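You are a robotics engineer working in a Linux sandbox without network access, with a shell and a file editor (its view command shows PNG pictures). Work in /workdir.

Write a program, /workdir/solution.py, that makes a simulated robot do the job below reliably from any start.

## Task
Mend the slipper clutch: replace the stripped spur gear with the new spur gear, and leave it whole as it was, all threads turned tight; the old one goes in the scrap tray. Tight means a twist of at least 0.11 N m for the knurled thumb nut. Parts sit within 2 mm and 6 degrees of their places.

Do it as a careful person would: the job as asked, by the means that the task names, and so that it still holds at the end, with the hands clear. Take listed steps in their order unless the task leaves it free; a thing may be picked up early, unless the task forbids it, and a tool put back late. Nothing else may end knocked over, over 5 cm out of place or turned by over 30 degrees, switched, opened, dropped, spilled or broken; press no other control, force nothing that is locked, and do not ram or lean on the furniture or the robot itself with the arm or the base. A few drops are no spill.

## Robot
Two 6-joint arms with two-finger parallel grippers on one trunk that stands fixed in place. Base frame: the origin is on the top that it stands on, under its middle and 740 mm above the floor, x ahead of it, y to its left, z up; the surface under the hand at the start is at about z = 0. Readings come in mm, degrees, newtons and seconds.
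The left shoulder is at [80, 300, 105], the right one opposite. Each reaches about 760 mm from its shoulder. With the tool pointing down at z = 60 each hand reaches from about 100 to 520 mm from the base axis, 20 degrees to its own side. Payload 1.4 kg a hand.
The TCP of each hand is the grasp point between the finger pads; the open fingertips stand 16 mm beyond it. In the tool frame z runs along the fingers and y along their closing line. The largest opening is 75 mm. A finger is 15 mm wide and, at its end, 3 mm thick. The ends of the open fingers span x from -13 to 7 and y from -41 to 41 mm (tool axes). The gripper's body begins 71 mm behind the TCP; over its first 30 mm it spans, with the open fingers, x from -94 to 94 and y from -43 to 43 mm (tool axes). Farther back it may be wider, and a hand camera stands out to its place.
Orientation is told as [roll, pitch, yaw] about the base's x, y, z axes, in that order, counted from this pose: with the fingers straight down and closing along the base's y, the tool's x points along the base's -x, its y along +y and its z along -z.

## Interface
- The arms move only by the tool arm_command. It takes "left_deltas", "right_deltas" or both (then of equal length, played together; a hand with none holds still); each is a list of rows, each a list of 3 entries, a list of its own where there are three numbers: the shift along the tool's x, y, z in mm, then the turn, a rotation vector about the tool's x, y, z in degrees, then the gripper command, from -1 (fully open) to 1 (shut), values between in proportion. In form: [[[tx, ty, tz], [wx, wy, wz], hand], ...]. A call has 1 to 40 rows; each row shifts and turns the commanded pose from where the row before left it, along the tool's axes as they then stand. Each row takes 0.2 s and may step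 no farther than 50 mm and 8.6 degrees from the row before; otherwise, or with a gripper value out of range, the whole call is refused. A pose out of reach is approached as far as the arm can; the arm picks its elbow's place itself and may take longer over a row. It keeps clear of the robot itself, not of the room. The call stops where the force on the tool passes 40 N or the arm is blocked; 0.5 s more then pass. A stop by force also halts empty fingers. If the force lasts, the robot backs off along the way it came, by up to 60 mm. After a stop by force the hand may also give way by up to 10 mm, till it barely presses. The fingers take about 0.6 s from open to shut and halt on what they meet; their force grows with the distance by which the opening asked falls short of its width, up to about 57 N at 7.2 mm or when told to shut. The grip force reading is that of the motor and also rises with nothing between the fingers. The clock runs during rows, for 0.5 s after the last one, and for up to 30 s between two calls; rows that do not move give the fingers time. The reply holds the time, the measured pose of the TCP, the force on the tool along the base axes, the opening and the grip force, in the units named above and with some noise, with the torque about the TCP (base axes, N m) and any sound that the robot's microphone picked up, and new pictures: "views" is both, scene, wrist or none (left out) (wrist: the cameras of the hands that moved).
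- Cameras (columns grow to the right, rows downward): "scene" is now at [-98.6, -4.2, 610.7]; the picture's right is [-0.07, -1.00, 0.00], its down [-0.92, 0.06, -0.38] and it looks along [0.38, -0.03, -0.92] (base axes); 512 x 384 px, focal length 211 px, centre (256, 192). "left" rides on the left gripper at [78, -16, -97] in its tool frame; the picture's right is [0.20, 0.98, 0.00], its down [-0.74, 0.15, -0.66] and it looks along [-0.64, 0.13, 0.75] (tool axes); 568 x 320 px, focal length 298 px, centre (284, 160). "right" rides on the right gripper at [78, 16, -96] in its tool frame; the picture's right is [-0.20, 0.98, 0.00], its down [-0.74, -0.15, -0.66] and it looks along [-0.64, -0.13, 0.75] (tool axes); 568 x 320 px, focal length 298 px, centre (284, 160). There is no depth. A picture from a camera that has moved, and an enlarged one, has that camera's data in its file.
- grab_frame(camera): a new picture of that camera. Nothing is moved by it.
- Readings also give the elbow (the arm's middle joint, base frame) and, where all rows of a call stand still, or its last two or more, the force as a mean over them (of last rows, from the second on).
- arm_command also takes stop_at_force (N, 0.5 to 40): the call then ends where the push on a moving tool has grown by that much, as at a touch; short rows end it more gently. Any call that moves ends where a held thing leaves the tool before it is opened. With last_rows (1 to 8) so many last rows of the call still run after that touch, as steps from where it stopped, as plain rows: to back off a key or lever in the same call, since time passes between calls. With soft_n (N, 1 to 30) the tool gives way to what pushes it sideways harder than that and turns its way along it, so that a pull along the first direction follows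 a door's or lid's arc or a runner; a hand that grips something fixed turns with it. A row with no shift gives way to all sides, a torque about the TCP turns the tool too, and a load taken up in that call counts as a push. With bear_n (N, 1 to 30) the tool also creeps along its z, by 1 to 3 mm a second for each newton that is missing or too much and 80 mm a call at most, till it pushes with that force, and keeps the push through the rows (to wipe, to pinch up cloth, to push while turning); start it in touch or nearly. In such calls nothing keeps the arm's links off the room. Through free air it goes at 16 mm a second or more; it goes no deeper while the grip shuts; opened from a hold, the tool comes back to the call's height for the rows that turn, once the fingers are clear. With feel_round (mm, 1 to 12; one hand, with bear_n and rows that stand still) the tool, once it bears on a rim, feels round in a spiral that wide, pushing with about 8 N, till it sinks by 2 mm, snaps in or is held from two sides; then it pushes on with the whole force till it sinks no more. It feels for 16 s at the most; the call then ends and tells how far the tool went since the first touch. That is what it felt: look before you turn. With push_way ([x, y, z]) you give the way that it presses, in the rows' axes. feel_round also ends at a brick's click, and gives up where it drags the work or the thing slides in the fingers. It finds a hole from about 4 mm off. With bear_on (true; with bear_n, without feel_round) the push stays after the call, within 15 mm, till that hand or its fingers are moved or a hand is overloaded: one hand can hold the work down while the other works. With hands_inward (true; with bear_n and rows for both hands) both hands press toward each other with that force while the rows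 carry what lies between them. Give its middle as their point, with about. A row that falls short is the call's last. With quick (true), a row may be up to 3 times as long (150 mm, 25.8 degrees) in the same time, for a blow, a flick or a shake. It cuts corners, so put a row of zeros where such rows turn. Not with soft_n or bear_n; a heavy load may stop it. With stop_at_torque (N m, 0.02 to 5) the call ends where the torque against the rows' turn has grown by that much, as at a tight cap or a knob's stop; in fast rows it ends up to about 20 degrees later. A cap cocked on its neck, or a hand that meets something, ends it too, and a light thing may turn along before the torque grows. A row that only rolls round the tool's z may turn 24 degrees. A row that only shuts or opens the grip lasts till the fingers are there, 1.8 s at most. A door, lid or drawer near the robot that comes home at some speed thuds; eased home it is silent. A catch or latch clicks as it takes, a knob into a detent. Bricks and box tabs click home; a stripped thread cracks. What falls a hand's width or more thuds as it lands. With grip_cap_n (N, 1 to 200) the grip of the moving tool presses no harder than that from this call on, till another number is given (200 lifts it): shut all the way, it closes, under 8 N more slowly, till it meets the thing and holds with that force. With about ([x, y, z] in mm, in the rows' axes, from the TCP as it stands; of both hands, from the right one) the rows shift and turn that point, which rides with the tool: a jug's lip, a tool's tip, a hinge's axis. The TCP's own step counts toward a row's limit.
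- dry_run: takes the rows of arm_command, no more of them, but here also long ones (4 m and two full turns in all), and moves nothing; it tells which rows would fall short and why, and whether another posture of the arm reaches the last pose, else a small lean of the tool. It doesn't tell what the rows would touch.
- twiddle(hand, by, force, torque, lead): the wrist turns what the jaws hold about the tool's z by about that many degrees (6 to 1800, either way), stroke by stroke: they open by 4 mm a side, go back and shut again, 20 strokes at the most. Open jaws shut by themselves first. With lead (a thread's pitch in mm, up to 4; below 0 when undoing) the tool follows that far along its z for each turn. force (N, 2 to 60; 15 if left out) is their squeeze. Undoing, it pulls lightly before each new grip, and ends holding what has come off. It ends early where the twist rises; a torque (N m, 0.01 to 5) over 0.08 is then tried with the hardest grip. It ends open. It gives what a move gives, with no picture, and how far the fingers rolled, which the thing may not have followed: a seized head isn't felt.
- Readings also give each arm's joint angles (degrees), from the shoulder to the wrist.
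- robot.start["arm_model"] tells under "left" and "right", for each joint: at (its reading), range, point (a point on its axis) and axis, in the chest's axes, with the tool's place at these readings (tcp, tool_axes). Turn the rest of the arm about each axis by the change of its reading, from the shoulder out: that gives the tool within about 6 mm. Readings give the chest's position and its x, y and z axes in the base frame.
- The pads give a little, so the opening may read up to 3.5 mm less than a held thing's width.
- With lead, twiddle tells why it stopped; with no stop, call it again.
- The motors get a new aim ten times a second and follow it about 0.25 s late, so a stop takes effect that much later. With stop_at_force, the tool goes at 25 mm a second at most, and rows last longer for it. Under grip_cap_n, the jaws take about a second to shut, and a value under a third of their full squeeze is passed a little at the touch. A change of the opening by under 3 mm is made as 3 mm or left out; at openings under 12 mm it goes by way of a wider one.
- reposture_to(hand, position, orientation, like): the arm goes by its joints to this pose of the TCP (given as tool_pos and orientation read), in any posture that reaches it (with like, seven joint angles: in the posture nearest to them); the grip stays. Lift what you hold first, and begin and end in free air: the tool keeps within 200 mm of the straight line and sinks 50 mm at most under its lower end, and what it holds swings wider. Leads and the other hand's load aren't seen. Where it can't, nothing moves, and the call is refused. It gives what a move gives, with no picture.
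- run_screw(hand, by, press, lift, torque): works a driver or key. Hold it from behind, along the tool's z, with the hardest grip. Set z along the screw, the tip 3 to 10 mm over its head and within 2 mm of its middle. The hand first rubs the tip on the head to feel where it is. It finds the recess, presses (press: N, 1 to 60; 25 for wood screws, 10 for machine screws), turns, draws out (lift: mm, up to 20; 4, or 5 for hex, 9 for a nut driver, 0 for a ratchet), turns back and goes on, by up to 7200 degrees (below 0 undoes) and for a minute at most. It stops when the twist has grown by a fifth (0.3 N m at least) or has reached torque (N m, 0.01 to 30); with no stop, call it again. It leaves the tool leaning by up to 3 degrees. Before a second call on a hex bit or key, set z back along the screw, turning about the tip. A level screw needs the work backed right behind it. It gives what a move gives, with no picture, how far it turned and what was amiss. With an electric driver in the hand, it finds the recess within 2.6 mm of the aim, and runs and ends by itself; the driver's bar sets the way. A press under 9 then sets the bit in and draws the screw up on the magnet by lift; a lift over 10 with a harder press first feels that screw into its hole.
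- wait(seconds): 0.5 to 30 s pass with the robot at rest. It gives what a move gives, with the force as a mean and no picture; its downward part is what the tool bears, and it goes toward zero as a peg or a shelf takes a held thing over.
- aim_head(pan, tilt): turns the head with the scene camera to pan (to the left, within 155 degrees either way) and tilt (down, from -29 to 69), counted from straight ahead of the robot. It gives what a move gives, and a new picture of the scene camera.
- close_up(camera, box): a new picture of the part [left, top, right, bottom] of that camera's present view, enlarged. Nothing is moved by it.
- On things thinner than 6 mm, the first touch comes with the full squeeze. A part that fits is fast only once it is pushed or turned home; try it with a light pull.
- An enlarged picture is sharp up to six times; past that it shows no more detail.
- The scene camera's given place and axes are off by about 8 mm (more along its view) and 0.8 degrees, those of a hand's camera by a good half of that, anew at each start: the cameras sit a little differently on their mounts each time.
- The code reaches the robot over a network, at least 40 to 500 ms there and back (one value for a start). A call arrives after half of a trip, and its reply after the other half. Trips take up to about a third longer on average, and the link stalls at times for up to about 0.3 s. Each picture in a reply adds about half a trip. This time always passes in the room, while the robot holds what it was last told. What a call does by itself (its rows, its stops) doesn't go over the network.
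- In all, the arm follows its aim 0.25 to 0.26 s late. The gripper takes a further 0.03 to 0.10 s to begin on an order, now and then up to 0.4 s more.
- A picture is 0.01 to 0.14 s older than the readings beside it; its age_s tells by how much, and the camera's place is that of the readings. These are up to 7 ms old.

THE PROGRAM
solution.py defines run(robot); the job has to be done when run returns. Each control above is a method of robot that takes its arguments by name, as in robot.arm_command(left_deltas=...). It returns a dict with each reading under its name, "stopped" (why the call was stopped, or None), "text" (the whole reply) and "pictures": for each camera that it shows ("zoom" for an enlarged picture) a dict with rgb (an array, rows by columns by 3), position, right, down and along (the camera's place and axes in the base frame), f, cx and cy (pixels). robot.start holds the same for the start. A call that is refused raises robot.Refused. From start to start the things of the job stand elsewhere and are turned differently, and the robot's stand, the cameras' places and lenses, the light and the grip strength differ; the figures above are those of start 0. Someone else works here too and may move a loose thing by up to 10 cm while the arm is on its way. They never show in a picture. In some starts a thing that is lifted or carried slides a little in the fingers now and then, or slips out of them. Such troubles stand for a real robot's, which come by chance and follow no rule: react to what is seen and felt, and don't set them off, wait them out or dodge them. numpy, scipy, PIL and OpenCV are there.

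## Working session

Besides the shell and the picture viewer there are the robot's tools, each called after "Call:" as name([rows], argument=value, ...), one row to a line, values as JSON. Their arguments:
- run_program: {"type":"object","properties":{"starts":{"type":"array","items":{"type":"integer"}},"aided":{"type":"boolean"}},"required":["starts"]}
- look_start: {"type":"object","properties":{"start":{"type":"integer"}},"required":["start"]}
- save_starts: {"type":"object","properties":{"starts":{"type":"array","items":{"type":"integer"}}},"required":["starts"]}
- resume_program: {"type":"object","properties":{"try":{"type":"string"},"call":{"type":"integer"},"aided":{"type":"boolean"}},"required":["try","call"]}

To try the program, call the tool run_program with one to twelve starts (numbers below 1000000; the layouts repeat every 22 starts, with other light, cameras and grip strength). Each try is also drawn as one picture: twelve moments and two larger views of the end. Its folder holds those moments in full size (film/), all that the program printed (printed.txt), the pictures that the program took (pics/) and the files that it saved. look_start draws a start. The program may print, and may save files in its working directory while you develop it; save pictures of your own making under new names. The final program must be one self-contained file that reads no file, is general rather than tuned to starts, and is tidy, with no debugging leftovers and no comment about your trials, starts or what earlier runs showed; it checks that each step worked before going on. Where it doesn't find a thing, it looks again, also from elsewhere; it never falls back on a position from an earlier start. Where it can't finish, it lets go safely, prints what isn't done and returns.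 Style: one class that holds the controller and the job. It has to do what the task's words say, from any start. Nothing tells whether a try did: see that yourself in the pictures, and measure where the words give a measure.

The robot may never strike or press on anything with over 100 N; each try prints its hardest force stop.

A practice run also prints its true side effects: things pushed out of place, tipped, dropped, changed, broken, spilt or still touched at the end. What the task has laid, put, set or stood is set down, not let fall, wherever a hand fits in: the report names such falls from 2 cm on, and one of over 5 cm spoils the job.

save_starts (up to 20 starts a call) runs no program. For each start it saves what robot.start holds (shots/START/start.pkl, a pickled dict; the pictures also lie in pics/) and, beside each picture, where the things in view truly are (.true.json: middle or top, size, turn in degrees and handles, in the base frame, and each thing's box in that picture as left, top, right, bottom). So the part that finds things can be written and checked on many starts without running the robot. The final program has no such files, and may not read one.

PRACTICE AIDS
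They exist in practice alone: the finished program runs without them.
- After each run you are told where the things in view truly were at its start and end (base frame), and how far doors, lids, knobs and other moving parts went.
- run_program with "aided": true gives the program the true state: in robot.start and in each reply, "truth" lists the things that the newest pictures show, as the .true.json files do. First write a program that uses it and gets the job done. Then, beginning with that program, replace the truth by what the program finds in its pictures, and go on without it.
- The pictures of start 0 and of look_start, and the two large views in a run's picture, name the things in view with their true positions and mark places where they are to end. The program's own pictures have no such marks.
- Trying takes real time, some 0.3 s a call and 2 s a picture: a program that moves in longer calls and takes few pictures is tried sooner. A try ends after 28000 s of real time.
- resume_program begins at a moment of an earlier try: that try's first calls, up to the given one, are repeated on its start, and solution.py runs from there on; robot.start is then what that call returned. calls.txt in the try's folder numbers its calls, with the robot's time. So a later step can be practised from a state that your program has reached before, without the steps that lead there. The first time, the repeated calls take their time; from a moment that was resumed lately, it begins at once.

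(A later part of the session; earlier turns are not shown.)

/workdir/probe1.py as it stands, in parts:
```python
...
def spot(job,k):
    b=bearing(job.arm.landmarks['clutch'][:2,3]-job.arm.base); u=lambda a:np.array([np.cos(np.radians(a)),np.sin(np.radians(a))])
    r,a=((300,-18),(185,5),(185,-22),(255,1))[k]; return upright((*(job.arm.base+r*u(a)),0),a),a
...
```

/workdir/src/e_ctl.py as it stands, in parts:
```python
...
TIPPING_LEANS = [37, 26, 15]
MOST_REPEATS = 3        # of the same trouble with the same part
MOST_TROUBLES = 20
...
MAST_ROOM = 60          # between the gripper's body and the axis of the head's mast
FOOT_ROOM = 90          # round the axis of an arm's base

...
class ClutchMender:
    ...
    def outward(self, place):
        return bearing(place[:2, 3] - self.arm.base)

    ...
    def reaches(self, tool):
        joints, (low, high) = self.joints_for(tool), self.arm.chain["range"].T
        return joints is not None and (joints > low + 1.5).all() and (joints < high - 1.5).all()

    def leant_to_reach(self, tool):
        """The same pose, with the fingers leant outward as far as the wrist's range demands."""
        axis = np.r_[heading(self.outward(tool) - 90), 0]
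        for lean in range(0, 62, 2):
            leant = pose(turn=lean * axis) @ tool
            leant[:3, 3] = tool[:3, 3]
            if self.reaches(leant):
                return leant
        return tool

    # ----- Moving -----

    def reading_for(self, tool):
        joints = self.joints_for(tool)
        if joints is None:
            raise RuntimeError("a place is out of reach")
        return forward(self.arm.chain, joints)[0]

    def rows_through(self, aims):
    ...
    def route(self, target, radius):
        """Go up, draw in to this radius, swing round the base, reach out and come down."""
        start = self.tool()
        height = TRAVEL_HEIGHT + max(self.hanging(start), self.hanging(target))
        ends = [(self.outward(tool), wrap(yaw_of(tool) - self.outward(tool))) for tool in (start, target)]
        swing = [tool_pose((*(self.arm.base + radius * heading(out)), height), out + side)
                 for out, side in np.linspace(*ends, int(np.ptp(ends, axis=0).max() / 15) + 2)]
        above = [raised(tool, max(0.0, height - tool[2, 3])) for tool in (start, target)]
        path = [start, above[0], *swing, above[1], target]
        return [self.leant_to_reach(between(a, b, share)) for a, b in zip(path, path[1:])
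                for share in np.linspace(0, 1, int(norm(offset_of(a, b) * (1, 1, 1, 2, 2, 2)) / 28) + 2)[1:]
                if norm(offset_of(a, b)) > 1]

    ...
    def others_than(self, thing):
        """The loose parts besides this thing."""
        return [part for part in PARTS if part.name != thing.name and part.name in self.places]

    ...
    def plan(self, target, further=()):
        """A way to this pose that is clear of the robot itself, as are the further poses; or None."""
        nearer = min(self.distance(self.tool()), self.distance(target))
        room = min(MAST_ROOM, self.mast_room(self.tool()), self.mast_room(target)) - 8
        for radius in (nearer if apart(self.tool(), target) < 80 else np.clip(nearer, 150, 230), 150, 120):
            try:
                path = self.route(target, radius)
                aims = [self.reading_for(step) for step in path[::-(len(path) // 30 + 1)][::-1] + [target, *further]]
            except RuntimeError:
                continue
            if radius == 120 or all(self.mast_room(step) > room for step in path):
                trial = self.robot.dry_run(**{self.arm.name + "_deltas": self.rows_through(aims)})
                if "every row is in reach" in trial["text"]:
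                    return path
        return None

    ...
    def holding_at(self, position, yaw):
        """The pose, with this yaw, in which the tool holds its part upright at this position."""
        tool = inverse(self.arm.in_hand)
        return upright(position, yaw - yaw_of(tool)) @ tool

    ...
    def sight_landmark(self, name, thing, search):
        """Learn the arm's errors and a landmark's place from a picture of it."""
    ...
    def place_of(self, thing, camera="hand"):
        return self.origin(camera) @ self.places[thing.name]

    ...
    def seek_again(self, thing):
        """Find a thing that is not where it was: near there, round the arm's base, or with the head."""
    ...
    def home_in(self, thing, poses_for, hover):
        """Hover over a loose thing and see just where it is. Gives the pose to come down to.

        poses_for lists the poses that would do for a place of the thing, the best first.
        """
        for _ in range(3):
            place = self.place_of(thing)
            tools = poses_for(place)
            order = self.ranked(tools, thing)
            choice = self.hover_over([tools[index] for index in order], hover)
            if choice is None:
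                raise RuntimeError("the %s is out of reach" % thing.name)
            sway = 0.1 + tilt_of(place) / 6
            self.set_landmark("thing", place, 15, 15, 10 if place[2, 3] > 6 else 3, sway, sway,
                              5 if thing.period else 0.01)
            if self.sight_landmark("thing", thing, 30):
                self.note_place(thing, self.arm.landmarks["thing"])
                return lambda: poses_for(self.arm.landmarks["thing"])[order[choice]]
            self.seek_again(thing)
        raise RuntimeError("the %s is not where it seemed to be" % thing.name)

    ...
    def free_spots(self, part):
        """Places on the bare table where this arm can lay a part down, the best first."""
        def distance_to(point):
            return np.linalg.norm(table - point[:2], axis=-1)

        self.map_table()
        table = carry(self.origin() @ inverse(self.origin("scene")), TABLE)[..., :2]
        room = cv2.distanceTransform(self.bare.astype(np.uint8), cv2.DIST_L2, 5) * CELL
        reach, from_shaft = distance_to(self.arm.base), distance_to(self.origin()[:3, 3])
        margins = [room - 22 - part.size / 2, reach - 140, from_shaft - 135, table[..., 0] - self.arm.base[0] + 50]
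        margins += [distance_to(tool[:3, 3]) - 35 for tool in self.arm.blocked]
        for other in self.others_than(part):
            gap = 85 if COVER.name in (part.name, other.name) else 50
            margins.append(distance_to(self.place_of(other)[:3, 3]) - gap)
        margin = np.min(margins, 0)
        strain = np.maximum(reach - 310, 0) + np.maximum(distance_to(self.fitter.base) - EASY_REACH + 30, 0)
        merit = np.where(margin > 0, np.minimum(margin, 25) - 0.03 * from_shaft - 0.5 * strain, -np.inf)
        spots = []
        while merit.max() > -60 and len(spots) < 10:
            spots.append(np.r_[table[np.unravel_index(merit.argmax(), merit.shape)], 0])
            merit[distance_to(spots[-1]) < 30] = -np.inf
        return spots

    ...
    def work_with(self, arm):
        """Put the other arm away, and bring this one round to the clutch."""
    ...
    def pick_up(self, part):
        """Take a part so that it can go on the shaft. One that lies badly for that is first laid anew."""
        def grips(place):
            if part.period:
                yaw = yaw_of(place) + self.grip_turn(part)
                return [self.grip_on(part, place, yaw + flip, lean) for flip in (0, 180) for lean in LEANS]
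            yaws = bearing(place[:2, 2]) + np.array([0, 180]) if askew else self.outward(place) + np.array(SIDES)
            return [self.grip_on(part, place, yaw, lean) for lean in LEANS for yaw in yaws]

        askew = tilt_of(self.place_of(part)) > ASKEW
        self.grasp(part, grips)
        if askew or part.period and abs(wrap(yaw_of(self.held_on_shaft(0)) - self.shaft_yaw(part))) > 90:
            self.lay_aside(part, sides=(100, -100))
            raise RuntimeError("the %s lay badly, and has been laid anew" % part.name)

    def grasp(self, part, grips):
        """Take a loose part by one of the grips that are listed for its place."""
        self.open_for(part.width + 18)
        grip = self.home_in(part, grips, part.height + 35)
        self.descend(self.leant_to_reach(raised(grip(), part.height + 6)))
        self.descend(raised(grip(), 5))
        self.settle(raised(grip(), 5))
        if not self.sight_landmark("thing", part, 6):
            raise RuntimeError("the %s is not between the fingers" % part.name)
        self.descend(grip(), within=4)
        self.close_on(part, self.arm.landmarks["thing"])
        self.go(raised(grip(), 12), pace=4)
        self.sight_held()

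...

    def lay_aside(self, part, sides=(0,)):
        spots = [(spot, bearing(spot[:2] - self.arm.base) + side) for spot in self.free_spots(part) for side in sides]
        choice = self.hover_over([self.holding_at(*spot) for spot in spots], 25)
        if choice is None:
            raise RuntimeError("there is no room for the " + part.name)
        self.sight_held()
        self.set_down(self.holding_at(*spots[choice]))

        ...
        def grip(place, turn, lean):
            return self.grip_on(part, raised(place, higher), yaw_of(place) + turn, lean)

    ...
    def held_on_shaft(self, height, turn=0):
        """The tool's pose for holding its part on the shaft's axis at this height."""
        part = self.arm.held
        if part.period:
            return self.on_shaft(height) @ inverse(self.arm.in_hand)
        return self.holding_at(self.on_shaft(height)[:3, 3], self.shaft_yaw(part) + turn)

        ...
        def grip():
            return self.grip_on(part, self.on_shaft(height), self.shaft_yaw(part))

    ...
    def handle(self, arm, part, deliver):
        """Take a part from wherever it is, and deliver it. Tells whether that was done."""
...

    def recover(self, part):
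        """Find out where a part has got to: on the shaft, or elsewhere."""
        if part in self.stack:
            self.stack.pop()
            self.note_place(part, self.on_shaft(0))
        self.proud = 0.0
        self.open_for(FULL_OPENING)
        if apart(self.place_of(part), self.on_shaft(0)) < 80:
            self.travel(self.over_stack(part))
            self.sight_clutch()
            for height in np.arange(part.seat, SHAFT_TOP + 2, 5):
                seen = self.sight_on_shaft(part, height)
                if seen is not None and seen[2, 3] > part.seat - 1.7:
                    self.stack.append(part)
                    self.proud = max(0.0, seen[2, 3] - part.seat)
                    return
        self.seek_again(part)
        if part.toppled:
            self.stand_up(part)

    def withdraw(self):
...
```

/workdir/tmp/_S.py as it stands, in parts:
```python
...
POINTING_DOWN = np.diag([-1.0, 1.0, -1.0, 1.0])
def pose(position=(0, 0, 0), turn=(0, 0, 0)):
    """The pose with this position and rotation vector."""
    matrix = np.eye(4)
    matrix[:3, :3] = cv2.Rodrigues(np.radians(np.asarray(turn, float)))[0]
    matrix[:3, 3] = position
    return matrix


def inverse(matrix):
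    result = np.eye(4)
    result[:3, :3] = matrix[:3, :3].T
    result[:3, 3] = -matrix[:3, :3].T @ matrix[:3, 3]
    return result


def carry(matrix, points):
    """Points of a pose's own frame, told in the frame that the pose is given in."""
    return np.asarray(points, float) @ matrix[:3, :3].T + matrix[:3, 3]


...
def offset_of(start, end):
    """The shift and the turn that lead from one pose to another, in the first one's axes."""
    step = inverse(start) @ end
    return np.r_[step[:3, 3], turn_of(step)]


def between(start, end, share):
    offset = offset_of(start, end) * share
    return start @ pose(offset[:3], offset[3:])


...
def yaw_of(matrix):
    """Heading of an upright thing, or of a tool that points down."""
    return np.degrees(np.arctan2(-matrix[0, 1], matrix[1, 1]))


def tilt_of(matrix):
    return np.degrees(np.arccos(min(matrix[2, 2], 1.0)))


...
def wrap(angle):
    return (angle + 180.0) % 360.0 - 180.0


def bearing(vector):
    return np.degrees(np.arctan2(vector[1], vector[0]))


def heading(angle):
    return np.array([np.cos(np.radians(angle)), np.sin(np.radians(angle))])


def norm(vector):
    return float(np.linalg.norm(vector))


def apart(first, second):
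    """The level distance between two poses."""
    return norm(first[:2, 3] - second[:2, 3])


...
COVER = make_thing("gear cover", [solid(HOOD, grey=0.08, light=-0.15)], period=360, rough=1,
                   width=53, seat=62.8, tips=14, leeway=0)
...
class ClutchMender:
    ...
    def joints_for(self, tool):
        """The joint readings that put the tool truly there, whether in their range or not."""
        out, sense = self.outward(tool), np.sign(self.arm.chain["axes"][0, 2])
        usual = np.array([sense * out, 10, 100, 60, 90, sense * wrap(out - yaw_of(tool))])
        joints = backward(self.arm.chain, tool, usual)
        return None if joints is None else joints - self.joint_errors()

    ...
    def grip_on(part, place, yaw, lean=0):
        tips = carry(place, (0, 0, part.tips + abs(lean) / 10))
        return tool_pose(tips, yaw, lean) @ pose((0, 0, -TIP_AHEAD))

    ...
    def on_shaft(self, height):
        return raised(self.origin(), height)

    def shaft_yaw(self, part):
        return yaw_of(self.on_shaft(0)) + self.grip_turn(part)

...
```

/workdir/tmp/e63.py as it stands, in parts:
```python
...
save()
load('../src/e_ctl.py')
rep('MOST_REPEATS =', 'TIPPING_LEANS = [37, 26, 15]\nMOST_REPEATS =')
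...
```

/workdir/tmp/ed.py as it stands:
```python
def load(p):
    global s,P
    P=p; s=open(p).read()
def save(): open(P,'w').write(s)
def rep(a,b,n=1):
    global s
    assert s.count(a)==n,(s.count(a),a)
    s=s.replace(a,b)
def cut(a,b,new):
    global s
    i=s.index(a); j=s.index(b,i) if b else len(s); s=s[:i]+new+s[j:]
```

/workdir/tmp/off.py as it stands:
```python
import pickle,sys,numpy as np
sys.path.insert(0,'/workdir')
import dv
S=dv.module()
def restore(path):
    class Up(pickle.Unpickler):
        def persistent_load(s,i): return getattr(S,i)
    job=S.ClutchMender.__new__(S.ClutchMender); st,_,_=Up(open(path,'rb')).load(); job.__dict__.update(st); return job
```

View /workdir/tmp/a.png

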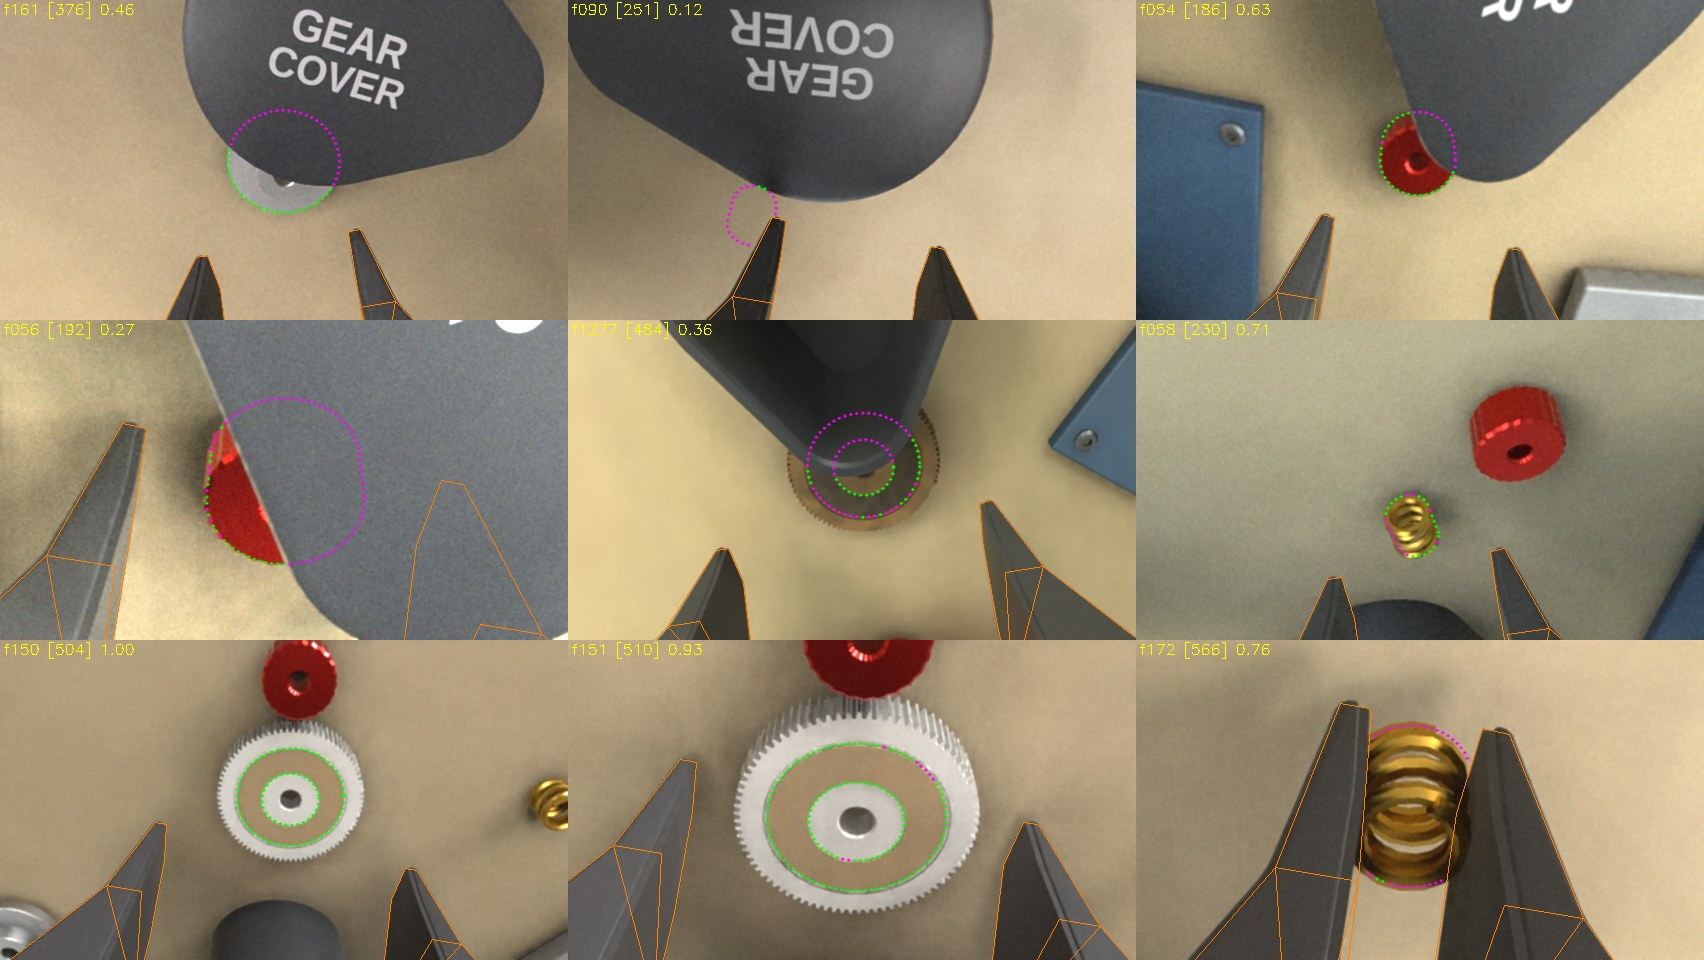

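```bash
cd /workdir; grep -E '^\[57[1-4] ' runs/057_start2304/log.txt | cut -c1-420 | sed 's/F \[.*w 11/ w/' | head -6; cat > tmp/rr.py <<'E'
import sys,glob; sys.path.insert(0,'/workdir/tmp')
from off import *
for f in ['runs/057_start2304/ck_555_spring.pkl']+[sorted(glob.glob('runs/057_start%d/ck_*_nut.pkl'%s))[0] for s in (2302,2307,2311)]:
    j=restore(f); print(f,j.arm.name,j.arm.errors[:6].round(1),j.arm.chain['range'][3])
    for h in (114,122.5,134):
        t=j.grip_on(S.SPRING,j.on_shaft(h),j.shaft_yaw(S.SPRING)); print(h,j.joints_for(t).round(1))
E
python3 tmp/rr.py
```

```text
[571 726s] arm_com {'left_deltas': 1} [197.0, 22.6, 138.1] [-0.6, 5.8, -64.5]  w.4 32.5  
[571 726s] !!! slide_on the arm was stopped on its way
[571 726s] PRINT Trying again: the arm was stopped on its way
[571 726s] >>> slide_on spring
[572 726s] dry_run {'left_deltas': 6} left hand would fall short: row 6 (row 6: joint 4 at its end (1 is at the shoulder); short by 2.0 mm and 3.0 degrees; no clear posture reaches the last pose from here; it does with the tool turned by [-5.0, -14.0, -2.0] degrees about the base axes)
[573 726s] dry_run {'left_deltas': 17} left hand would fall short: row 17 (row 17: joint 4 at its end (1 is at the shoulder); short by 3.0 mm and 3.0 degrees; no clear posture reaches the last pose from here; it does with the tool turned by [-5.0, -14.0, -2.0] degrees about the base axes)
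runs/057_start2304/ck_555_spring.pkl left [ 2.3 -0.3 -0.2 -4.3  1.9  1.8] [-88.  88.]
114 [62.8 23.3 75.3 86.1 88.1 -1.8]
122.5 [62.8 23.6 73.  88.2 88.1 -1.8]
134 [62.8 24.  69.7 91.  88.1 -1.8]
runs/057_start2302/ck_65_nut.pkl right [-0.7 -1.   1.1  0.2 -1.1 -3. ] [-88.  88.]
114 [25.2 20.2 79.3 80.2 91.1  3. ]
122.5 [25.2 20.3 77.2 82.2 91.1  3. ]
134 [25.2 20.7 74.  85.  91.1  3. ]
runs/057_start2307/ck_53_nut.pkl right [ 0.2 -0.6 -0.3 -4.6 -0.6 -2.5] [-88.  88.]
114 [28.8 10.3 92.6 82.6 90.6  2.5]
122.5 [28.8 10.4 90.5 84.6 90.6  2.5]
134 [28.8 10.7 87.6 87.2 90.6  2.5]
runs/057_start2311/ck_53_nut.pkl right [ 1.5 -0.6  0.4  1.8  2.6  0.7] [-88.  88.]
114 [33.5 15.7 85.3 77.3 87.4 -0.7]
122.5 [33.5 15.8 83.2 79.3 87.4 -0.7]
134 [33.5 16.1 80.2 82.  87.4 -0.7]
```

```bash
cd /workdir; grep -h "grip_cap_n': 40" runs/052_start*/log.txt runs/041_start*/log.txt | sed -E 's/.*\} \[([^]]*)\] \[([^]]*)\].*/\2/' | awk -F, '{t=sqrt($1*$1+$2*$2); h[int(t/4)*4]++} END{for(k in h) printf "%s:%s ", k,h[k]; print ""}'; grep -E '^\[(32[3-6]|42[67]) ' runs/057_start2306/log.txt | cut -c1-250 | head -7; grep -h "<<< calibrate" runs/0[45]*_start*/log.txt | sed -E 's/.*\(array\(\[([^]]*)\].*/\1/' | awk -F, '{printf "%.0f\n",$4}' | sort -n | uniq -c | tr '\n' ' '
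```

```text
0:532 4:160 
[323 528s] aim_hea {'pan': 0, 'tilt': 62} [163.7, 62.3, 39.8] [-1.0, -22.9, -63.3] F [1.1, 0.2, -0.1] T [-0.01, -0.01, -0.02] w 15.5 38.3  
[323 528s] <<< map_table True
[324 528s] dry_run {'left_deltas': 24} left hand would fall short: row 18, 19, 20, 21, 22, 23, 24 (row 18: the arm would meet the robot's body; short by 24.0 mm and 0.0 degrees; no clear posture reaches the last pose from here; it does with the tool 
[325 528s] dry_run {'left_deltas': 25} left hand would fall short: row 19, 20, 21, 22, 23, 24, 25 (row 19: the arm would meet the robot's body; short by 25.0 mm and 0.0 degrees; no clear posture reaches the last pose from here; it does with the tool 
[326 528s] dry_run {'left_deltas': 27} left hand would fall short: row 21, 22, 25, 27 (row 21: the arm would meet the robot's body; short by 24.0 mm and 0.0 degrees; no clear posture reaches the last pose from here; it does with the tool turned by [3
[426 528s] dry_run {'left_deltas': 29} left hand would fall short: row 22, 23, 24, 25, 26, 27, 28, 29 (row 22: the arm would meet the robot's body; short by 19.0 mm and 0.0 degrees; no clear posture reaches the last pose from here; it does with the t
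[427 528s] dry_run {'left_deltas': 30} left hand would fall short: row 23, 24, 25, 26, 27, 28, 29, 30 (row 23: the arm would meet the robot's body; short by 18.0 mm and 0.0 degrees; no clear posture reaches the last pose from here; it does with the t
      2 -5       4 -4       3 -3       6 -2       5 -1       8 -0       7 0      12 1       9 2       4 3       3 4 
```

```bash
cd /workdir/tmp; cat > e64.py <<'E'
from ed import *
import ed
load('../src/e_ctl.py')
rep('''FOOT_ROOM = 90 ''', '''COVER_ROOM = 85         # between the cover, which is tall, and another loose part
FOOT_ROOM = 90 ''')
cut('    def leant_to_reach', '    # ----- Moving', '''    def leant_to_reach(self, tool, point=(0, 0, 0)):
        """The same pose, with the fingers leant outward about a point as far as the wrist's range demands."""
        axis, pivot = np.r_[heading(self.outward(tool) - 90), 0], carry(tool, point)
        for lean in range(0, 62, 2):
            leant = pose(pivot, lean * axis) @ pose(-pivot) @ tool
            if self.reaches(leant):
                return leant
        return tool

''')
rep('[::-1] + [target, *further]]', '[::-1] + list(further)]')
rep('''        return [self.leant_to_reach(between(a, b, share)) for a, b in zip(path, path[1:])
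                for share in np.linspace(0, 1, int(norm(offset_of(a, b) * (1, 1, 1, 2, 2, 2)) / 28) + 2)[1:]
                if norm(offset_of(a, b)) > 1]''', '''        return [self.leant_to_reach(between(a, b, share)) for a, b in zip(path, path[1:])
                for share in np.linspace(0, 1, int(norm(offset_of(a, b) * (1, 1, 1, 2, 2, 2)) / 28) + 2)[1:]
                if norm(offset_of(a, b)) > 1 or b is target]''')
rep('''            return self.on_shaft(height) @ inverse(self.arm.in_hand)
        return self.holding_at(self.on_shaft(height)[:3, 3], self.shaft_yaw(part) + turn)''',
'''            tool = self.on_shaft(height) @ inverse(self.arm.in_hand)
        else:
            tool = self.holding_at(self.on_shaft(height)[:3, 3], self.shaft_yaw(part) + turn)
        return self.leant_to_reach(tool, self.arm.in_hand[:3, 3])''')
rep('gap = 85 if COVER.name', 'gap = COVER_ROOM if COVER.name')
rep('''            if choice is None:
                raise RuntimeError("the %s is out of reach" % thing.name)''', '''            if choice is None:
                self.mistaken.append(self.places[thing.name])
                raise RuntimeError("the %s is out of reach" % thing.name)''')
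rep('''            self.seek_again(thing)
        raise''', '''            self.arm.blocked.append(tools[order[choice]])
            self.seek_again(thing)
        raise''')
rep('''        if not self.sight_landmark("thing", part, 6):
''', '''        if not self.sight_landmark("thing", part, 6):
            self.arm.blocked.append(grip())
''')
rep('''        if askew or part.period and abs(wrap(yaw_of(self.held_on_shaft(0)) - self.shaft_yaw(part))) > 90:
            self.lay_aside(part, sides=(100, -100))
''', '''        turned = part.period and abs(wrap(yaw_of(self.held_on_shaft(0)) - self.shaft_yaw(part))) > 90
        if turned or tilt_of(POINTING_DOWN @ self.arm.in_hand) > MOST_SKEW:
            self.lay_aside(part, sides=(100, -100) if turned else ASIDE)
''')
rep('''    def lay_aside(self, part, sides=(0,)):
        spots = [(spot, bearing(spot[:2] - self.arm.base) + side) for spot in self.free_spots(part) for side in sides]
''', '''    def lay_aside(self, part, sides=(0, 90, -90)):
        free = self.free_spots(part)
        spots = [(spot, bearing(spot[:2] - self.arm.base) + side) for side in sides for spot in free]
''')
rep('self.lay_aside(part, sides=(100, -100) if turned else ASIDE)', 'self.lay_aside(part, sides=(100, -100) if turned else (90, -90, 0))')
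rep('MOST_REPEATS =', 'MOST_SKEW = 13          # of a part in the fingers\nMOST_REPEATS =')
rep('''        self.seek_again(part)
        if part.toppled:
''', '''        self.seek_again(part)
        self.make_room(part)
        if part.toppled:
''')
rep('''    def recover(self, part):''', '''    def make_room(self, part):
        """The cover hides a part that lies next to it, and is in the hand's way."""
        if COVER in self.others_than(part) and apart(self.place_of(COVER), self.place_of(part)) < COVER_ROOM - 5:
            arm = self.arm
            self.handle(self.fitter, COVER, self.lay_aside)
            self.work_with(arm)

    def recover(self, part):''')
save()
E
python3 e64.py; cd ..; awk 'length>120' src/*.py; grep -n "in self.stack\|in self.others_than(part) and" src/e_ctl.py | head -20; python3 - <<'E'
from types import SimpleNamespace as N
import numpy as np
a=N(name='a',x=np.zeros(3)); b=N(name='b',x=np.ones(3)); print(a in [b], a in [b,a])
E
```

```text
451:        parts = [body for part in self.stack
914:        if part not in self.stack:
1055:                    if part in self.stack:
1064:                if self.arm.held in self.stack or not self.arm.held and self.arm.grip == 1:
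1082:        if COVER in self.others_than(part) and apart(self.place_of(COVER), self.place_of(part)) < COVER_ROOM - 5:
1089:        if part in self.stack:
1132:                elif part is not OLD_GEAR or part in self.stack:
False True
```

```bash
cd /workdir && cat mk.sh && cat drop.py && cat full.py && wc -l src/*.py && ls runs | tail -5
```

```text
#!/bin/bash
cat src/*.py devwrap.py > solution.py; cat >> solution.py; python3 -m py_compile solution.py
class _Stop(BaseException): pass
def run(robot):
    job = fresh(robot)
    rng = np.random.default_rng(int(abs(robot.start['right_tool_pos'][0] * 10 + robot.start['left_tool_pos'][2] * 1000) + abs(job.scene['f']) * 100))
    st = dict(armed=None, done=set(), since=None); out = []
    globals()['MOST_TROUBLES'] = 60
    go = ClutchMender.go
    def go_(self, *tools, **k):
        part = self.arm.held
        if part and st['armed'] == part.name and _sys._getframe(1).f_code.co_name in ('hover_over', 'travel') and len(tools) > 3:
            st['armed'] = None; i = int(rng.integers(1, len(tools) - 1))
            go(self, *tools[:i], **k)
            log('DROP', part.name, 'step', i, len(tools), 'clutch frame', P6(inverse(self.on_shaft(0)) @ self.held_place())[:3]); st['since'] = _N[0]
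            self.arm.grip = float(np.clip(1 - 2 * (self.arm.width + 10) / FULL_OPENING, -1, 1)); self.move(*tools[i:i + 2])
            self.arm.grip = 1.0; self.command([], rest=5)
            return go(self, *tools[i:], **k)
        return go(self, *tools, **k)
    ClutchMender.go = go_
    look = ClutchMender.look
    def look_(self, *a, **k):
        if st['since'] and _N[0] - st['since'] > LIMIT: raise _Stop()
        return look(self, *a, **k)
    ClutchMender.look = look_
    handle = ClutchMender.handle
    def handle_(self, arm, part, deliver):
        key = (part.name, deliver.__name__)
        if key not in st['done'] and rng.random() < CHANCE.get(part.name, 1): st['armed'] = part.name
        st['done'].add(key); self.troubles = []
        ok = handle(self, arm, part, deliver)
        if st['since']: out.append('%s:%s%d' % (part.name.split()[-1], '' if ok else 'FAIL', _N[0] - st['since']))
        st['since'] = st['armed'] = None
        if not ok: raise _Stop()
        return ok
    ClutchMender.handle = handle_
    thread = ClutchMender.start_thread
    def thread_(self):
        if thread(self): out.append('threaded:%s' % (st['since'] and _N[0] - st['since'])); st['since'] = None; raise _Stop()
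        return False
    ClutchMender.start_thread = thread_
    globals()['print'] = lambda *a, **k: __import__('builtins').print(*a, **k) if 'file' in k else log('PRINT', *a)
    try: job.mend()
    except _Stop: pass
    _sys.stdout.write(' '.join(out) + (' LOST' if st['since'] else '') + ' calls %d\n' % _N[0])
LIMIT = 190; CHANCE = {'gear cover': 0, 'thumb nut': 0.5}
def run(robot):
    job = fresh(robot)
    job.mend(); print('calls', _N[0])
  141 src/a_geo.py
   44 src/b_arm.py
  233 src/c_vis.py
  112 src/d_shapes.py
 1144 src/e_ctl.py
 1674 total
057_start2307
057_start2308
057_start2309
057_start2310
057_start2311
```

```bash
cd /workdir && cat src/e_ctl.py | sed -n 1,420p
```

```text
# ---------------------------------------------------------------------------------------------
# The controller and the job
# ---------------------------------------------------------------------------------------------

TIP_AHEAD = 15.7        # of the TCP
FULL_OPENING = 75.0
GRIP_FORCE = 40
HARDEST_GRIP = 200
TRAVEL_HEIGHT = 134.0   # of the lowest point of the hand and its load
STROKE = 200            # of the wrist on the nut
TIGHT_TWIST = 0.22      # N m: twice what is asked, and less than the fingers can give
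HEAD_POSES = [(0, 62), (-30, 55), (30, 55)]
SIDES = [0, -25, 25, -50, 50, -75, 75, -95, 95]     # yaws of the hand, from the arm's own plane
LEANS = [0, 8, 16, 24, 32]
TIPPING_LEANS = [37, 26, 15]
MOST_SKEW = 13          # of a part in the fingers
MOST_REPEATS = 3        # of the same trouble with the same part
MOST_TROUBLES = 20
EASY_REACH = 400
MAST_ROOM = 60          # between the gripper's body and the axis of the head's mast
COVER_ROOM = 85         # between the cover, which is tall, and another loose part
FOOT_ROOM = 90          # round the axis of an arm's base

# An arm's errors: joint offsets, joint slack, camera mount, and two landmarks' poses.
OFFSETS, SLACK, MOUNT = slice(0, 6), slice(6, 12), slice(12, 18)
LANDMARKS = {"clutch": slice(18, 24), "thing": slice(24, 30)}
SLACK_SPREAD = np.array([0.15, 0.08, 0.08, 0.25, 0.15, 0.15])
FIT_FLOOR = variances(0.08, 0.08, 0.15, 0.05, 0.05, 0.05)

CELL = 5.0
TABLE = np.stack(np.meshgrid(np.arange(-200, 700, CELL), np.arange(-700, 700, CELL), 0, indexing="ij"), -1)[:, :, 0]


class ClutchMender:
    """A step that fails raises RuntimeError; it is then tried again from what is seen."""

    def __init__(self, robot):
        self.robot = robot
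        self.arms = [self.make_arm(name) for name in ("left", "right")]
        self.arm = self.fitter = self.arms[0]
        self.reply = robot.start
        self.scene = make_view(robot.start["pictures"]["scene"])
        self.bare, self.mapped = np.zeros((2, *TABLE.shape[:2]), bool)
        self.clutch_in_scene = None
        self.places = {}        # of the loose things, in the clutch's frame
        self.stack = [OLD_GEAR, PLATE, SPRING, NUT, COVER]
        self.proud = 0.0        # how far the stack's top part stands above its seat
        self.mistaken = []      # places where a part only seemed to lie
        self.troubles = []

    # ----- Arms and their readings -----

    def make_arm(self, name):
        """All that is known of an arm: its kinematics, its camera, its errors and what it holds."""
        start = self.robot.start
        chest = pose(start["chest position"])
        chest[:3, :3] = np.array(start["chest axes"]).T
        chain = read_chain(start["arm_model"][name], chest)
        arm = SimpleNamespace(name=name, chain=chain, base=chain["points"][0][:2], grip=-1.0,
                              errors=np.zeros(12), landmarks={}, held=None, in_hand=None, held_width=0.0,
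                              spread=np.zeros((30, 30)), last_look=chain["at"],
                              blocked=[], at_start=True, at_work=False, knows_mount=False, knows_clutch=False)
        self.note_readings(arm, start)
        arm.aim = arm.read
        arm.lens = make_view(start["pictures"][name])
        arm.given_mount = inverse(arm.read) @ arm.lens["camera"]
        arm.mount = arm.given_mount
        arm.spread[:18, :18] = variances(*[2.0] * 6, *SLACK_SPREAD, 5, 5, 5, 0.4, 0.4, 0.4)
        return arm

    @staticmethod
    def note_readings(arm, reply):
        arm.read = pose(reply[arm.name + "_tool_pos"])
        arm.read[:3, :3] = Rotation.from_euler("xyz", reply[arm.name + "_orientation"], degrees=True).as_matrix()
        arm.read = arm.read @ POINTING_DOWN
        arm.joints = np.array(reply[arm.name + "_joint angles"])[MOVING_JOINTS]
        ClutchMender.refine_joints(arm)
        arm.width = reply[arm.name + "_gripper_width"]
        arm.push, arm.twist = reply[arm.name + "_ft_force"][2], reply[arm.name + "_ft_torque"][2]

    @staticmethod
    def refine_joints(arm):
        """The tool's pose is read more finely than the joints are."""
        joints = backward(arm.chain, arm.read, arm.joints)
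        if joints is not None:
            arm.joints = joints

    def joint_errors(self):
        return self.arm.errors[OFFSETS] + self.arm.errors[SLACK]

    def tool(self):
        """Where the tool truly is."""
        return forward(self.arm.chain, self.arm.joints + self.joint_errors())[0]

    def outward(self, place):
        return bearing(place[:2, 3] - self.arm.base)

    def distance(self, place, arm=None):
        return norm(place[:2, 3] - (arm or self.arm).base)

    def joints_for(self, tool):
        """The joint readings that put the tool truly there, whether in their range or not."""
        out, sense = self.outward(tool), np.sign(self.arm.chain["axes"][0, 2])
        usual = np.array([sense * out, 10, 100, 60, 90, sense * wrap(out - yaw_of(tool))])
        joints = backward(self.arm.chain, tool, usual)
        return None if joints is None else joints - self.joint_errors()

    def reaches(self, tool):
        joints, (low, high) = self.joints_for(tool), self.arm.chain["range"].T
        return joints is not None and (joints > low + 1.5).all() and (joints < high - 1.5).all()

    def leant_to_reach(self, tool, point=(0, 0, 0)):
        """The same pose, with the fingers leant outward about a point as far as the wrist's range demands."""
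        axis, pivot = np.r_[heading(self.outward(tool) - 90), 0], carry(tool, point)
        for lean in range(0, 62, 2):
            leant = pose(pivot, lean * axis) @ pose(-pivot) @ tool
            if self.reaches(leant):
                return leant
        return tool

    # ----- Moving -----

    def reading_for(self, tool):
        joints = self.joints_for(tool)
        if joints is None:
            raise RuntimeError("a place is out of reach")
        return forward(self.arm.chain, joints)[0]

    def rows_through(self, aims):
        steps = zip([self.arm.aim, *aims], aims)
        return [[*offset_of(start, end).reshape(2, 3).tolist(), self.arm.grip] for start, end in steps]

    def command(self, aims, pace=30.0, rest=0, **options):
        """Lead the commanded pose through these poses. Tells whether the call was stopped."""
        arm, steps = self.arm, []
        for start, end in zip([arm.aim, *aims], aims):
            offset = offset_of(start, end)
            count = int(max(norm(offset[:3]) / pace, norm(offset[3:]) / 8.4)) + 1
            steps += [between(start, end, (step + 1) / count) for step in range(count)]
        steps += [[arm.aim, *steps][-1]] * rest
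        for first in range(0, len(steps), 40):
            line = steps[first:first + 40]
            self.reply = self.robot.arm_command(**{arm.name + "_deltas": self.rows_through(line)}, **options)
            self.note_readings(arm, self.reply)
            stopped = bool(self.reply["stopped"]) or "out of reach" in self.reply["text"]
            if "on the row's line" in self.reply["text"]:
                arm.aim = nearest_on([arm.aim, *line], arm.read)
            else:
                arm.aim = arm.read if stopped else line[-1]
            self.check_grip()
            if stopped:
                return True
        return False

    def move(self, *tools, **options):
        """Move the tool truly through these poses. Tells whether it was stopped."""
        return self.command([self.reading_for(tool) for tool in tools], **options)

    def go(self, *tools, **options):
        """Move along a way that ought to be free."""
        if self.move(*tools, **options):
            raise RuntimeError("the arm was stopped on its way")

    def allow_for_lag(self):
        """The soft joints rest a little off their aim; count further moves more from where they are."""
        self.arm.aim = between(self.arm.aim, self.arm.read, 0.6)

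    def settle(self, tool):
        """Bring the free tool just to this pose."""
        for _ in range(3):
            miss = offset_of(self.tool(), tool)
            if norm(miss[:3] * (1, 1, 0.7)) < 0.6 and norm(miss[3:5]) < 0.8:
                return
            self.allow_for_lag()
            self.move(tool)

    def lower(self, tool, past=0.0, within=2.5, pace=3):
        """Feel the way down to this pose, or a little past it. Tells whether it came within so much.

        The joints' friction can feel like a touch, so an early touch is tried with more force.
        """
        for force, allowed in ((5, 1.5), (9, within), (14, within), (14, within)):
            touched = self.move(raised(tool, -past), pace=pace, stop_at_force=force)
            if self.tool()[2, 3] < tool[2, 3] + allowed:
                return True
            if not touched:
                self.allow_for_lag()
        return False

    def descend(self, tool, within=2.5):
        """Come down along a way that ought to be free, but may not be."""
        if not self.lower(tool, within=within, pace=5):
            self.arm.blocked.append(tool)
            raise RuntimeError("the hand met something on its way down")

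    def hanging(self, tool):
        """How far the fingertips or the held part hang below the TCP."""
        points = [(0, 0, TIP_AHEAD)]
        if self.arm.held:
            points += list(carry(self.arm.in_hand, points_of(self.arm.held.shape)))
        return tool[2, 3] - carry(tool, points)[:, 2].min()

    def route(self, target, radius):
        """Go up, draw in to this radius, swing round the base, reach out and come down."""
        start = self.tool()
        height = TRAVEL_HEIGHT + max(self.hanging(start), self.hanging(target))
        ends = [(self.outward(tool), wrap(yaw_of(tool) - self.outward(tool))) for tool in (start, target)]
        swing = [tool_pose((*(self.arm.base + radius * heading(out)), height), out + side)
                 for out, side in np.linspace(*ends, int(np.ptp(ends, axis=0).max() / 15) + 2)]
        above = [raised(tool, max(0.0, height - tool[2, 3])) for tool in (start, target)]
        path = [start, above[0], *swing, above[1], target]
        return [self.leant_to_reach(between(a, b, share)) for a, b in zip(path, path[1:])
                for share in np.linspace(0, 1, int(norm(offset_of(a, b) * (1, 1, 1, 2, 2, 2)) / 28) + 2)[1:]
                if norm(offset_of(a, b)) > 1 or b is target]

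    @staticmethod
    def mast_room(tool):
        return min(MAST_ROOM + 15, outside_by(hull_of(carry(tool, GRIPPER_BODY)[:, :2]), np.zeros(2)))

    def others_than(self, thing):
        """The loose parts besides this thing."""
        return [part for part in PARTS if part.name != thing.name and part.name in self.places]

    def hand_room(self, tool, thing):
        """How far the hand stays from the clutch and from the loose parts besides this thing."""
        bodies = moved(self.assembly().shape + [solid(disc(3, 0, SHAFT_TOP))], self.origin())
        for other in self.others_than(thing):
            bodies += moved(other.shape[:1], self.place_of(other)) if other is not self.arm.held else []
        hand = carry(tool, hand_points(self.arm.width))
        return min(np.maximum(outside_by(hull_of(body["points"][:, :2]), hand[:, :2]),
                              hand[:, 2] - body["points"][:, 2].max()).min() for body in bodies)

    def plan(self, target, further=()):
        """A way to this pose that is clear of the robot itself, as are the further poses; or None."""
        nearer = min(self.distance(self.tool()), self.distance(target))
        room = min(MAST_ROOM, self.mast_room(self.tool()), self.mast_room(target)) - 8
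        for radius in (nearer if apart(self.tool(), target) < 80 else np.clip(nearer, 150, 230), 150, 120):
            try:
                path = self.route(target, radius)
                aims = [self.reading_for(step) for step in path[::-(len(path) // 30 + 1)][::-1] + list(further)]
            except RuntimeError:
                continue
            if radius == 120 or all(self.mast_room(step) > room for step in path):
                trial = self.robot.dry_run(**{self.arm.name + "_deltas": self.rows_through(aims)})
                if "every row is in reach" in trial["text"]:
                    return path
        return None

    def travel(self, target):
        path = self.plan(target)
        if path is None:
            self.draw_in()
            path = self.plan(target)
        if path is None:
            raise RuntimeError("there is no clear way for the arm")
        self.go(*path)

    def hover_over(self, tools, hover):
        """Go to the first of these poses that the hand can come down to, if possible with room to
        spare, but stay so much higher, back along the fingers. Gives the pose's index, or None."""
        for spare, room in ((18, MAST_ROOM + 10), (18, MAST_ROOM), (0, MAST_ROOM), (0, MAST_ROOM / 2)):
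            for index, tool in enumerate(tools):
                if self.mast_room(tool) > room and self.reaches(tool):
                    above = tool @ pose((0, 0, hover / tool[2, 2]))
                    further = [step @ pose((out, 0, 0)) for step in (above, tool) for out in (-spare, spare)]
                    path = self.plan(above, further)
                    if path is not None:
                        self.go(*path)
                        return index
        return None

    def rise(self):
        """Go straight up to the height for travelling."""
        tool = self.tool()
        missing = TRAVEL_HEIGHT + self.hanging(tool) - tool[2, 3]
        if missing > 2:
            heights = np.linspace(0, missing, int(missing / 20) + 2)[1:]
            self.go(*[self.leant_to_reach(raised(tool, up)) for up in heights])

    def tucked(self, out):
        """A pose that is high and close to the arm's base, at this bearing."""
        return tool_pose((*(self.arm.base + 150 * heading(out)), 220), out, 28)

    def draw_in(self):
        """Get out of an awkward posture, by way of the joints."""
        self.rise()
        ends = self.arm.joints, self.joints_for(self.tucked(self.outward(self.tool())))
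        self.command([forward(self.arm.chain, joints)[0] for joints in np.linspace(*ends, 12)[1:]])

    def swing_to(self, out):
        """Tuck the hand in and swing it round to this bearing."""
        if self.arm.at_start:
            self.leave_start()
        now = self.outward(self.tool())
        if self.arm.at_work:
            self.travel(self.tucked(now))
        self.go(*[self.tucked(angle) for angle in np.linspace(now, out, int(abs(out - now) / 8) + 2)])

    def leave_start(self):
        """Make the hand slim and back it out sideways, as it may begin behind something."""
        self.arm.at_start = False
        self.open_to(15)
        self.go(pose((-60, 50 * np.sign(self.arm.base[1]), 0)) @ self.tool())

    def stow(self):
        self.swing_to(0)
        self.arm.at_work = False

    # ----- Gripping -----

    def open_to(self, width):
        self.arm.held = None
        self.arm.grip = float(np.clip(1 - 2 * width / FULL_OPENING, -1, 1))
        self.command([], rest=4)

    def open_for(self, width):
        """Set the opening where the fingers are clear of everything."""
        self.rise()
        self.open_to(width)

    def close_on(self, part, place, force=GRIP_FORCE):
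        arm = self.arm
        arm.grip = 1.0
        self.command([], rest=6, grip_cap_n=force)
        if not min(part.width, part.length) - 4 < arm.width < part.width + 2.5:
            raise RuntimeError("the fingers missed the " + part.name)
        arm.held, arm.in_hand, arm.held_width = part, inverse(self.tool()) @ place, arm.width

    def check_grip(self):
        part = self.arm.held
        if part and self.arm.width < self.arm.held_width - 4:
            self.note_place(part, upright((*self.held_place()[:2, 3], 0)))
            self.arm.held = None
            raise RuntimeError("the %s slipped out of the fingers" % part.name)

    def held_place(self):
        return self.tool() @ self.arm.in_hand

    def holding_at(self, position, yaw):
        """The pose, with this yaw, in which the tool holds its part upright at this position."""
        tool = inverse(self.arm.in_hand)
        return upright(position, yaw - yaw_of(tool)) @ tool

    @staticmethod
    def grip_on(part, place, yaw, lean=0):
        tips = carry(place, (0, 0, part.tips + abs(lean) / 10))
        return tool_pose(tips, yaw, lean) @ pose((0, 0, -TIP_AHEAD))

    # ----- Looking -----

    def lens_of(self, camera):
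        return self.scene if camera == "scene" else dict(self.arm.lens, camera=self.tool() @ self.arm.mount)

    def look(self, camera, points, margin, masked=()):
        """An enlarged picture of these points, from the "scene" camera or the one on the "hand"."""
        lens = self.lens_of(camera)
        pixels, border = project(lens, points), margin * scale_at(lens, points.mean(0))
        size = np.array(lens["rgb"].shape[1::-1], float)
        low, high = np.clip(pixels.min(0) - border, 0, size), np.clip(pixels.max(0) + border, 0, size)
        extent = size * np.clip(((high - low) / size).max(), 0.2, 1.0)
        corner = np.clip((low + high - extent) / 2, 0, size - extent)
        window = [int(round(value)) for value in (*corner, *(corner + extent))]
        reply = self.robot.close_up(camera=camera if camera == "scene" else self.arm.name, box=window)
        view = make_view(reply["pictures"]["zoom"])
        if camera == "hand":
            self.place_view(view)
        view["hidden"] += [hull_of(project(view, body["points"])) for body in masked]
        return view

    def place_view(self, view):
        """Give a hand's view the camera's true place, and mask what the hand and its load hide."""
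        arm = self.arm
        arm.read = view["camera"] @ inverse(arm.given_mount)
        self.refine_joints(arm)
        kept = np.exp(-np.abs(arm.joints - arm.last_look) / 8.0)
        arm.last_look = arm.joints
        arm.errors[SLACK] *= kept
        arm.spread[SLACK] *= kept[:, None]
        arm.spread[:, SLACK] *= kept
        arm.spread[SLACK, SLACK] += np.diag((1 - kept ** 2) * SLACK_SPREAD ** 2)
        view["camera"] = self.tool() @ arm.mount
        in_front = finger_shape(arm.width) + (moved(arm.held.shape, arm.in_hand) if arm.held else [])
        view["hidden"] = [hull_of(project(view, body["points"])) for body in moved(in_front, self.tool())]

    def learn(self, view, thing, expected, slopes, search, slot):
        """Fit a thing where it is expected, and correct the errors that explain the difference.

        If it fits badly, the shift in this slot of the errors is doubted and it is fitted again.
        """
        arm, lever, doubt = self.arm, np.eye(6), np.zeros(30)
        lever[:3, 3:] = np.radians(np.cross(points_of(thing.shape).mean(0), np.eye(3))).T
        doubt[slot][:2] = (search / 2) ** 2
        fits = []
        for prior in (arm.spread, arm.spread + np.diag(doubt)):
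            spread = slopes @ prior @ slopes.T + lever @ FIT_FLOOR @ lever.T
            fits.append((*fit_shape(view, thing.shape, expected, spread, search, thing.rough), prior, spread))
            if fits[0][1] > 0.8:
                break
        place, share, information, prior, spread = fits[fits[-1][1] > fits[0][1] + 0.1]
        if share < thing.least_share:
            return False
        gain = prior @ slopes.T
        change = gain @ np.linalg.solve(spread, offset_of(expected, place))
        arm.spread = prior - gain @ np.linalg.solve(np.eye(6) + information @ spread, information) @ gain.T
        arm.errors += change[:12]
        arm.mount = arm.mount @ pose(*change[MOUNT].reshape(2, 3))
        for name, landmark in arm.landmarks.items():
            arm.landmarks[name] = landmark @ pose(*change[LANDMARKS[name]].reshape(2, 3))
        return True

    @staticmethod
    def apparent_motion(place, axes, points):
        """How a thing seems to move, in its own axes, as the camera turns about these axes."""
        axes, points = axes @ place[:3, :3], carry(inverse(place), points)
        return -np.vstack([np.radians(np.cross(points, axes)).T, axes.T])

    def mount_slopes(self, view, place):
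        slopes, camera = np.zeros((6, 30)), view["camera"]
```

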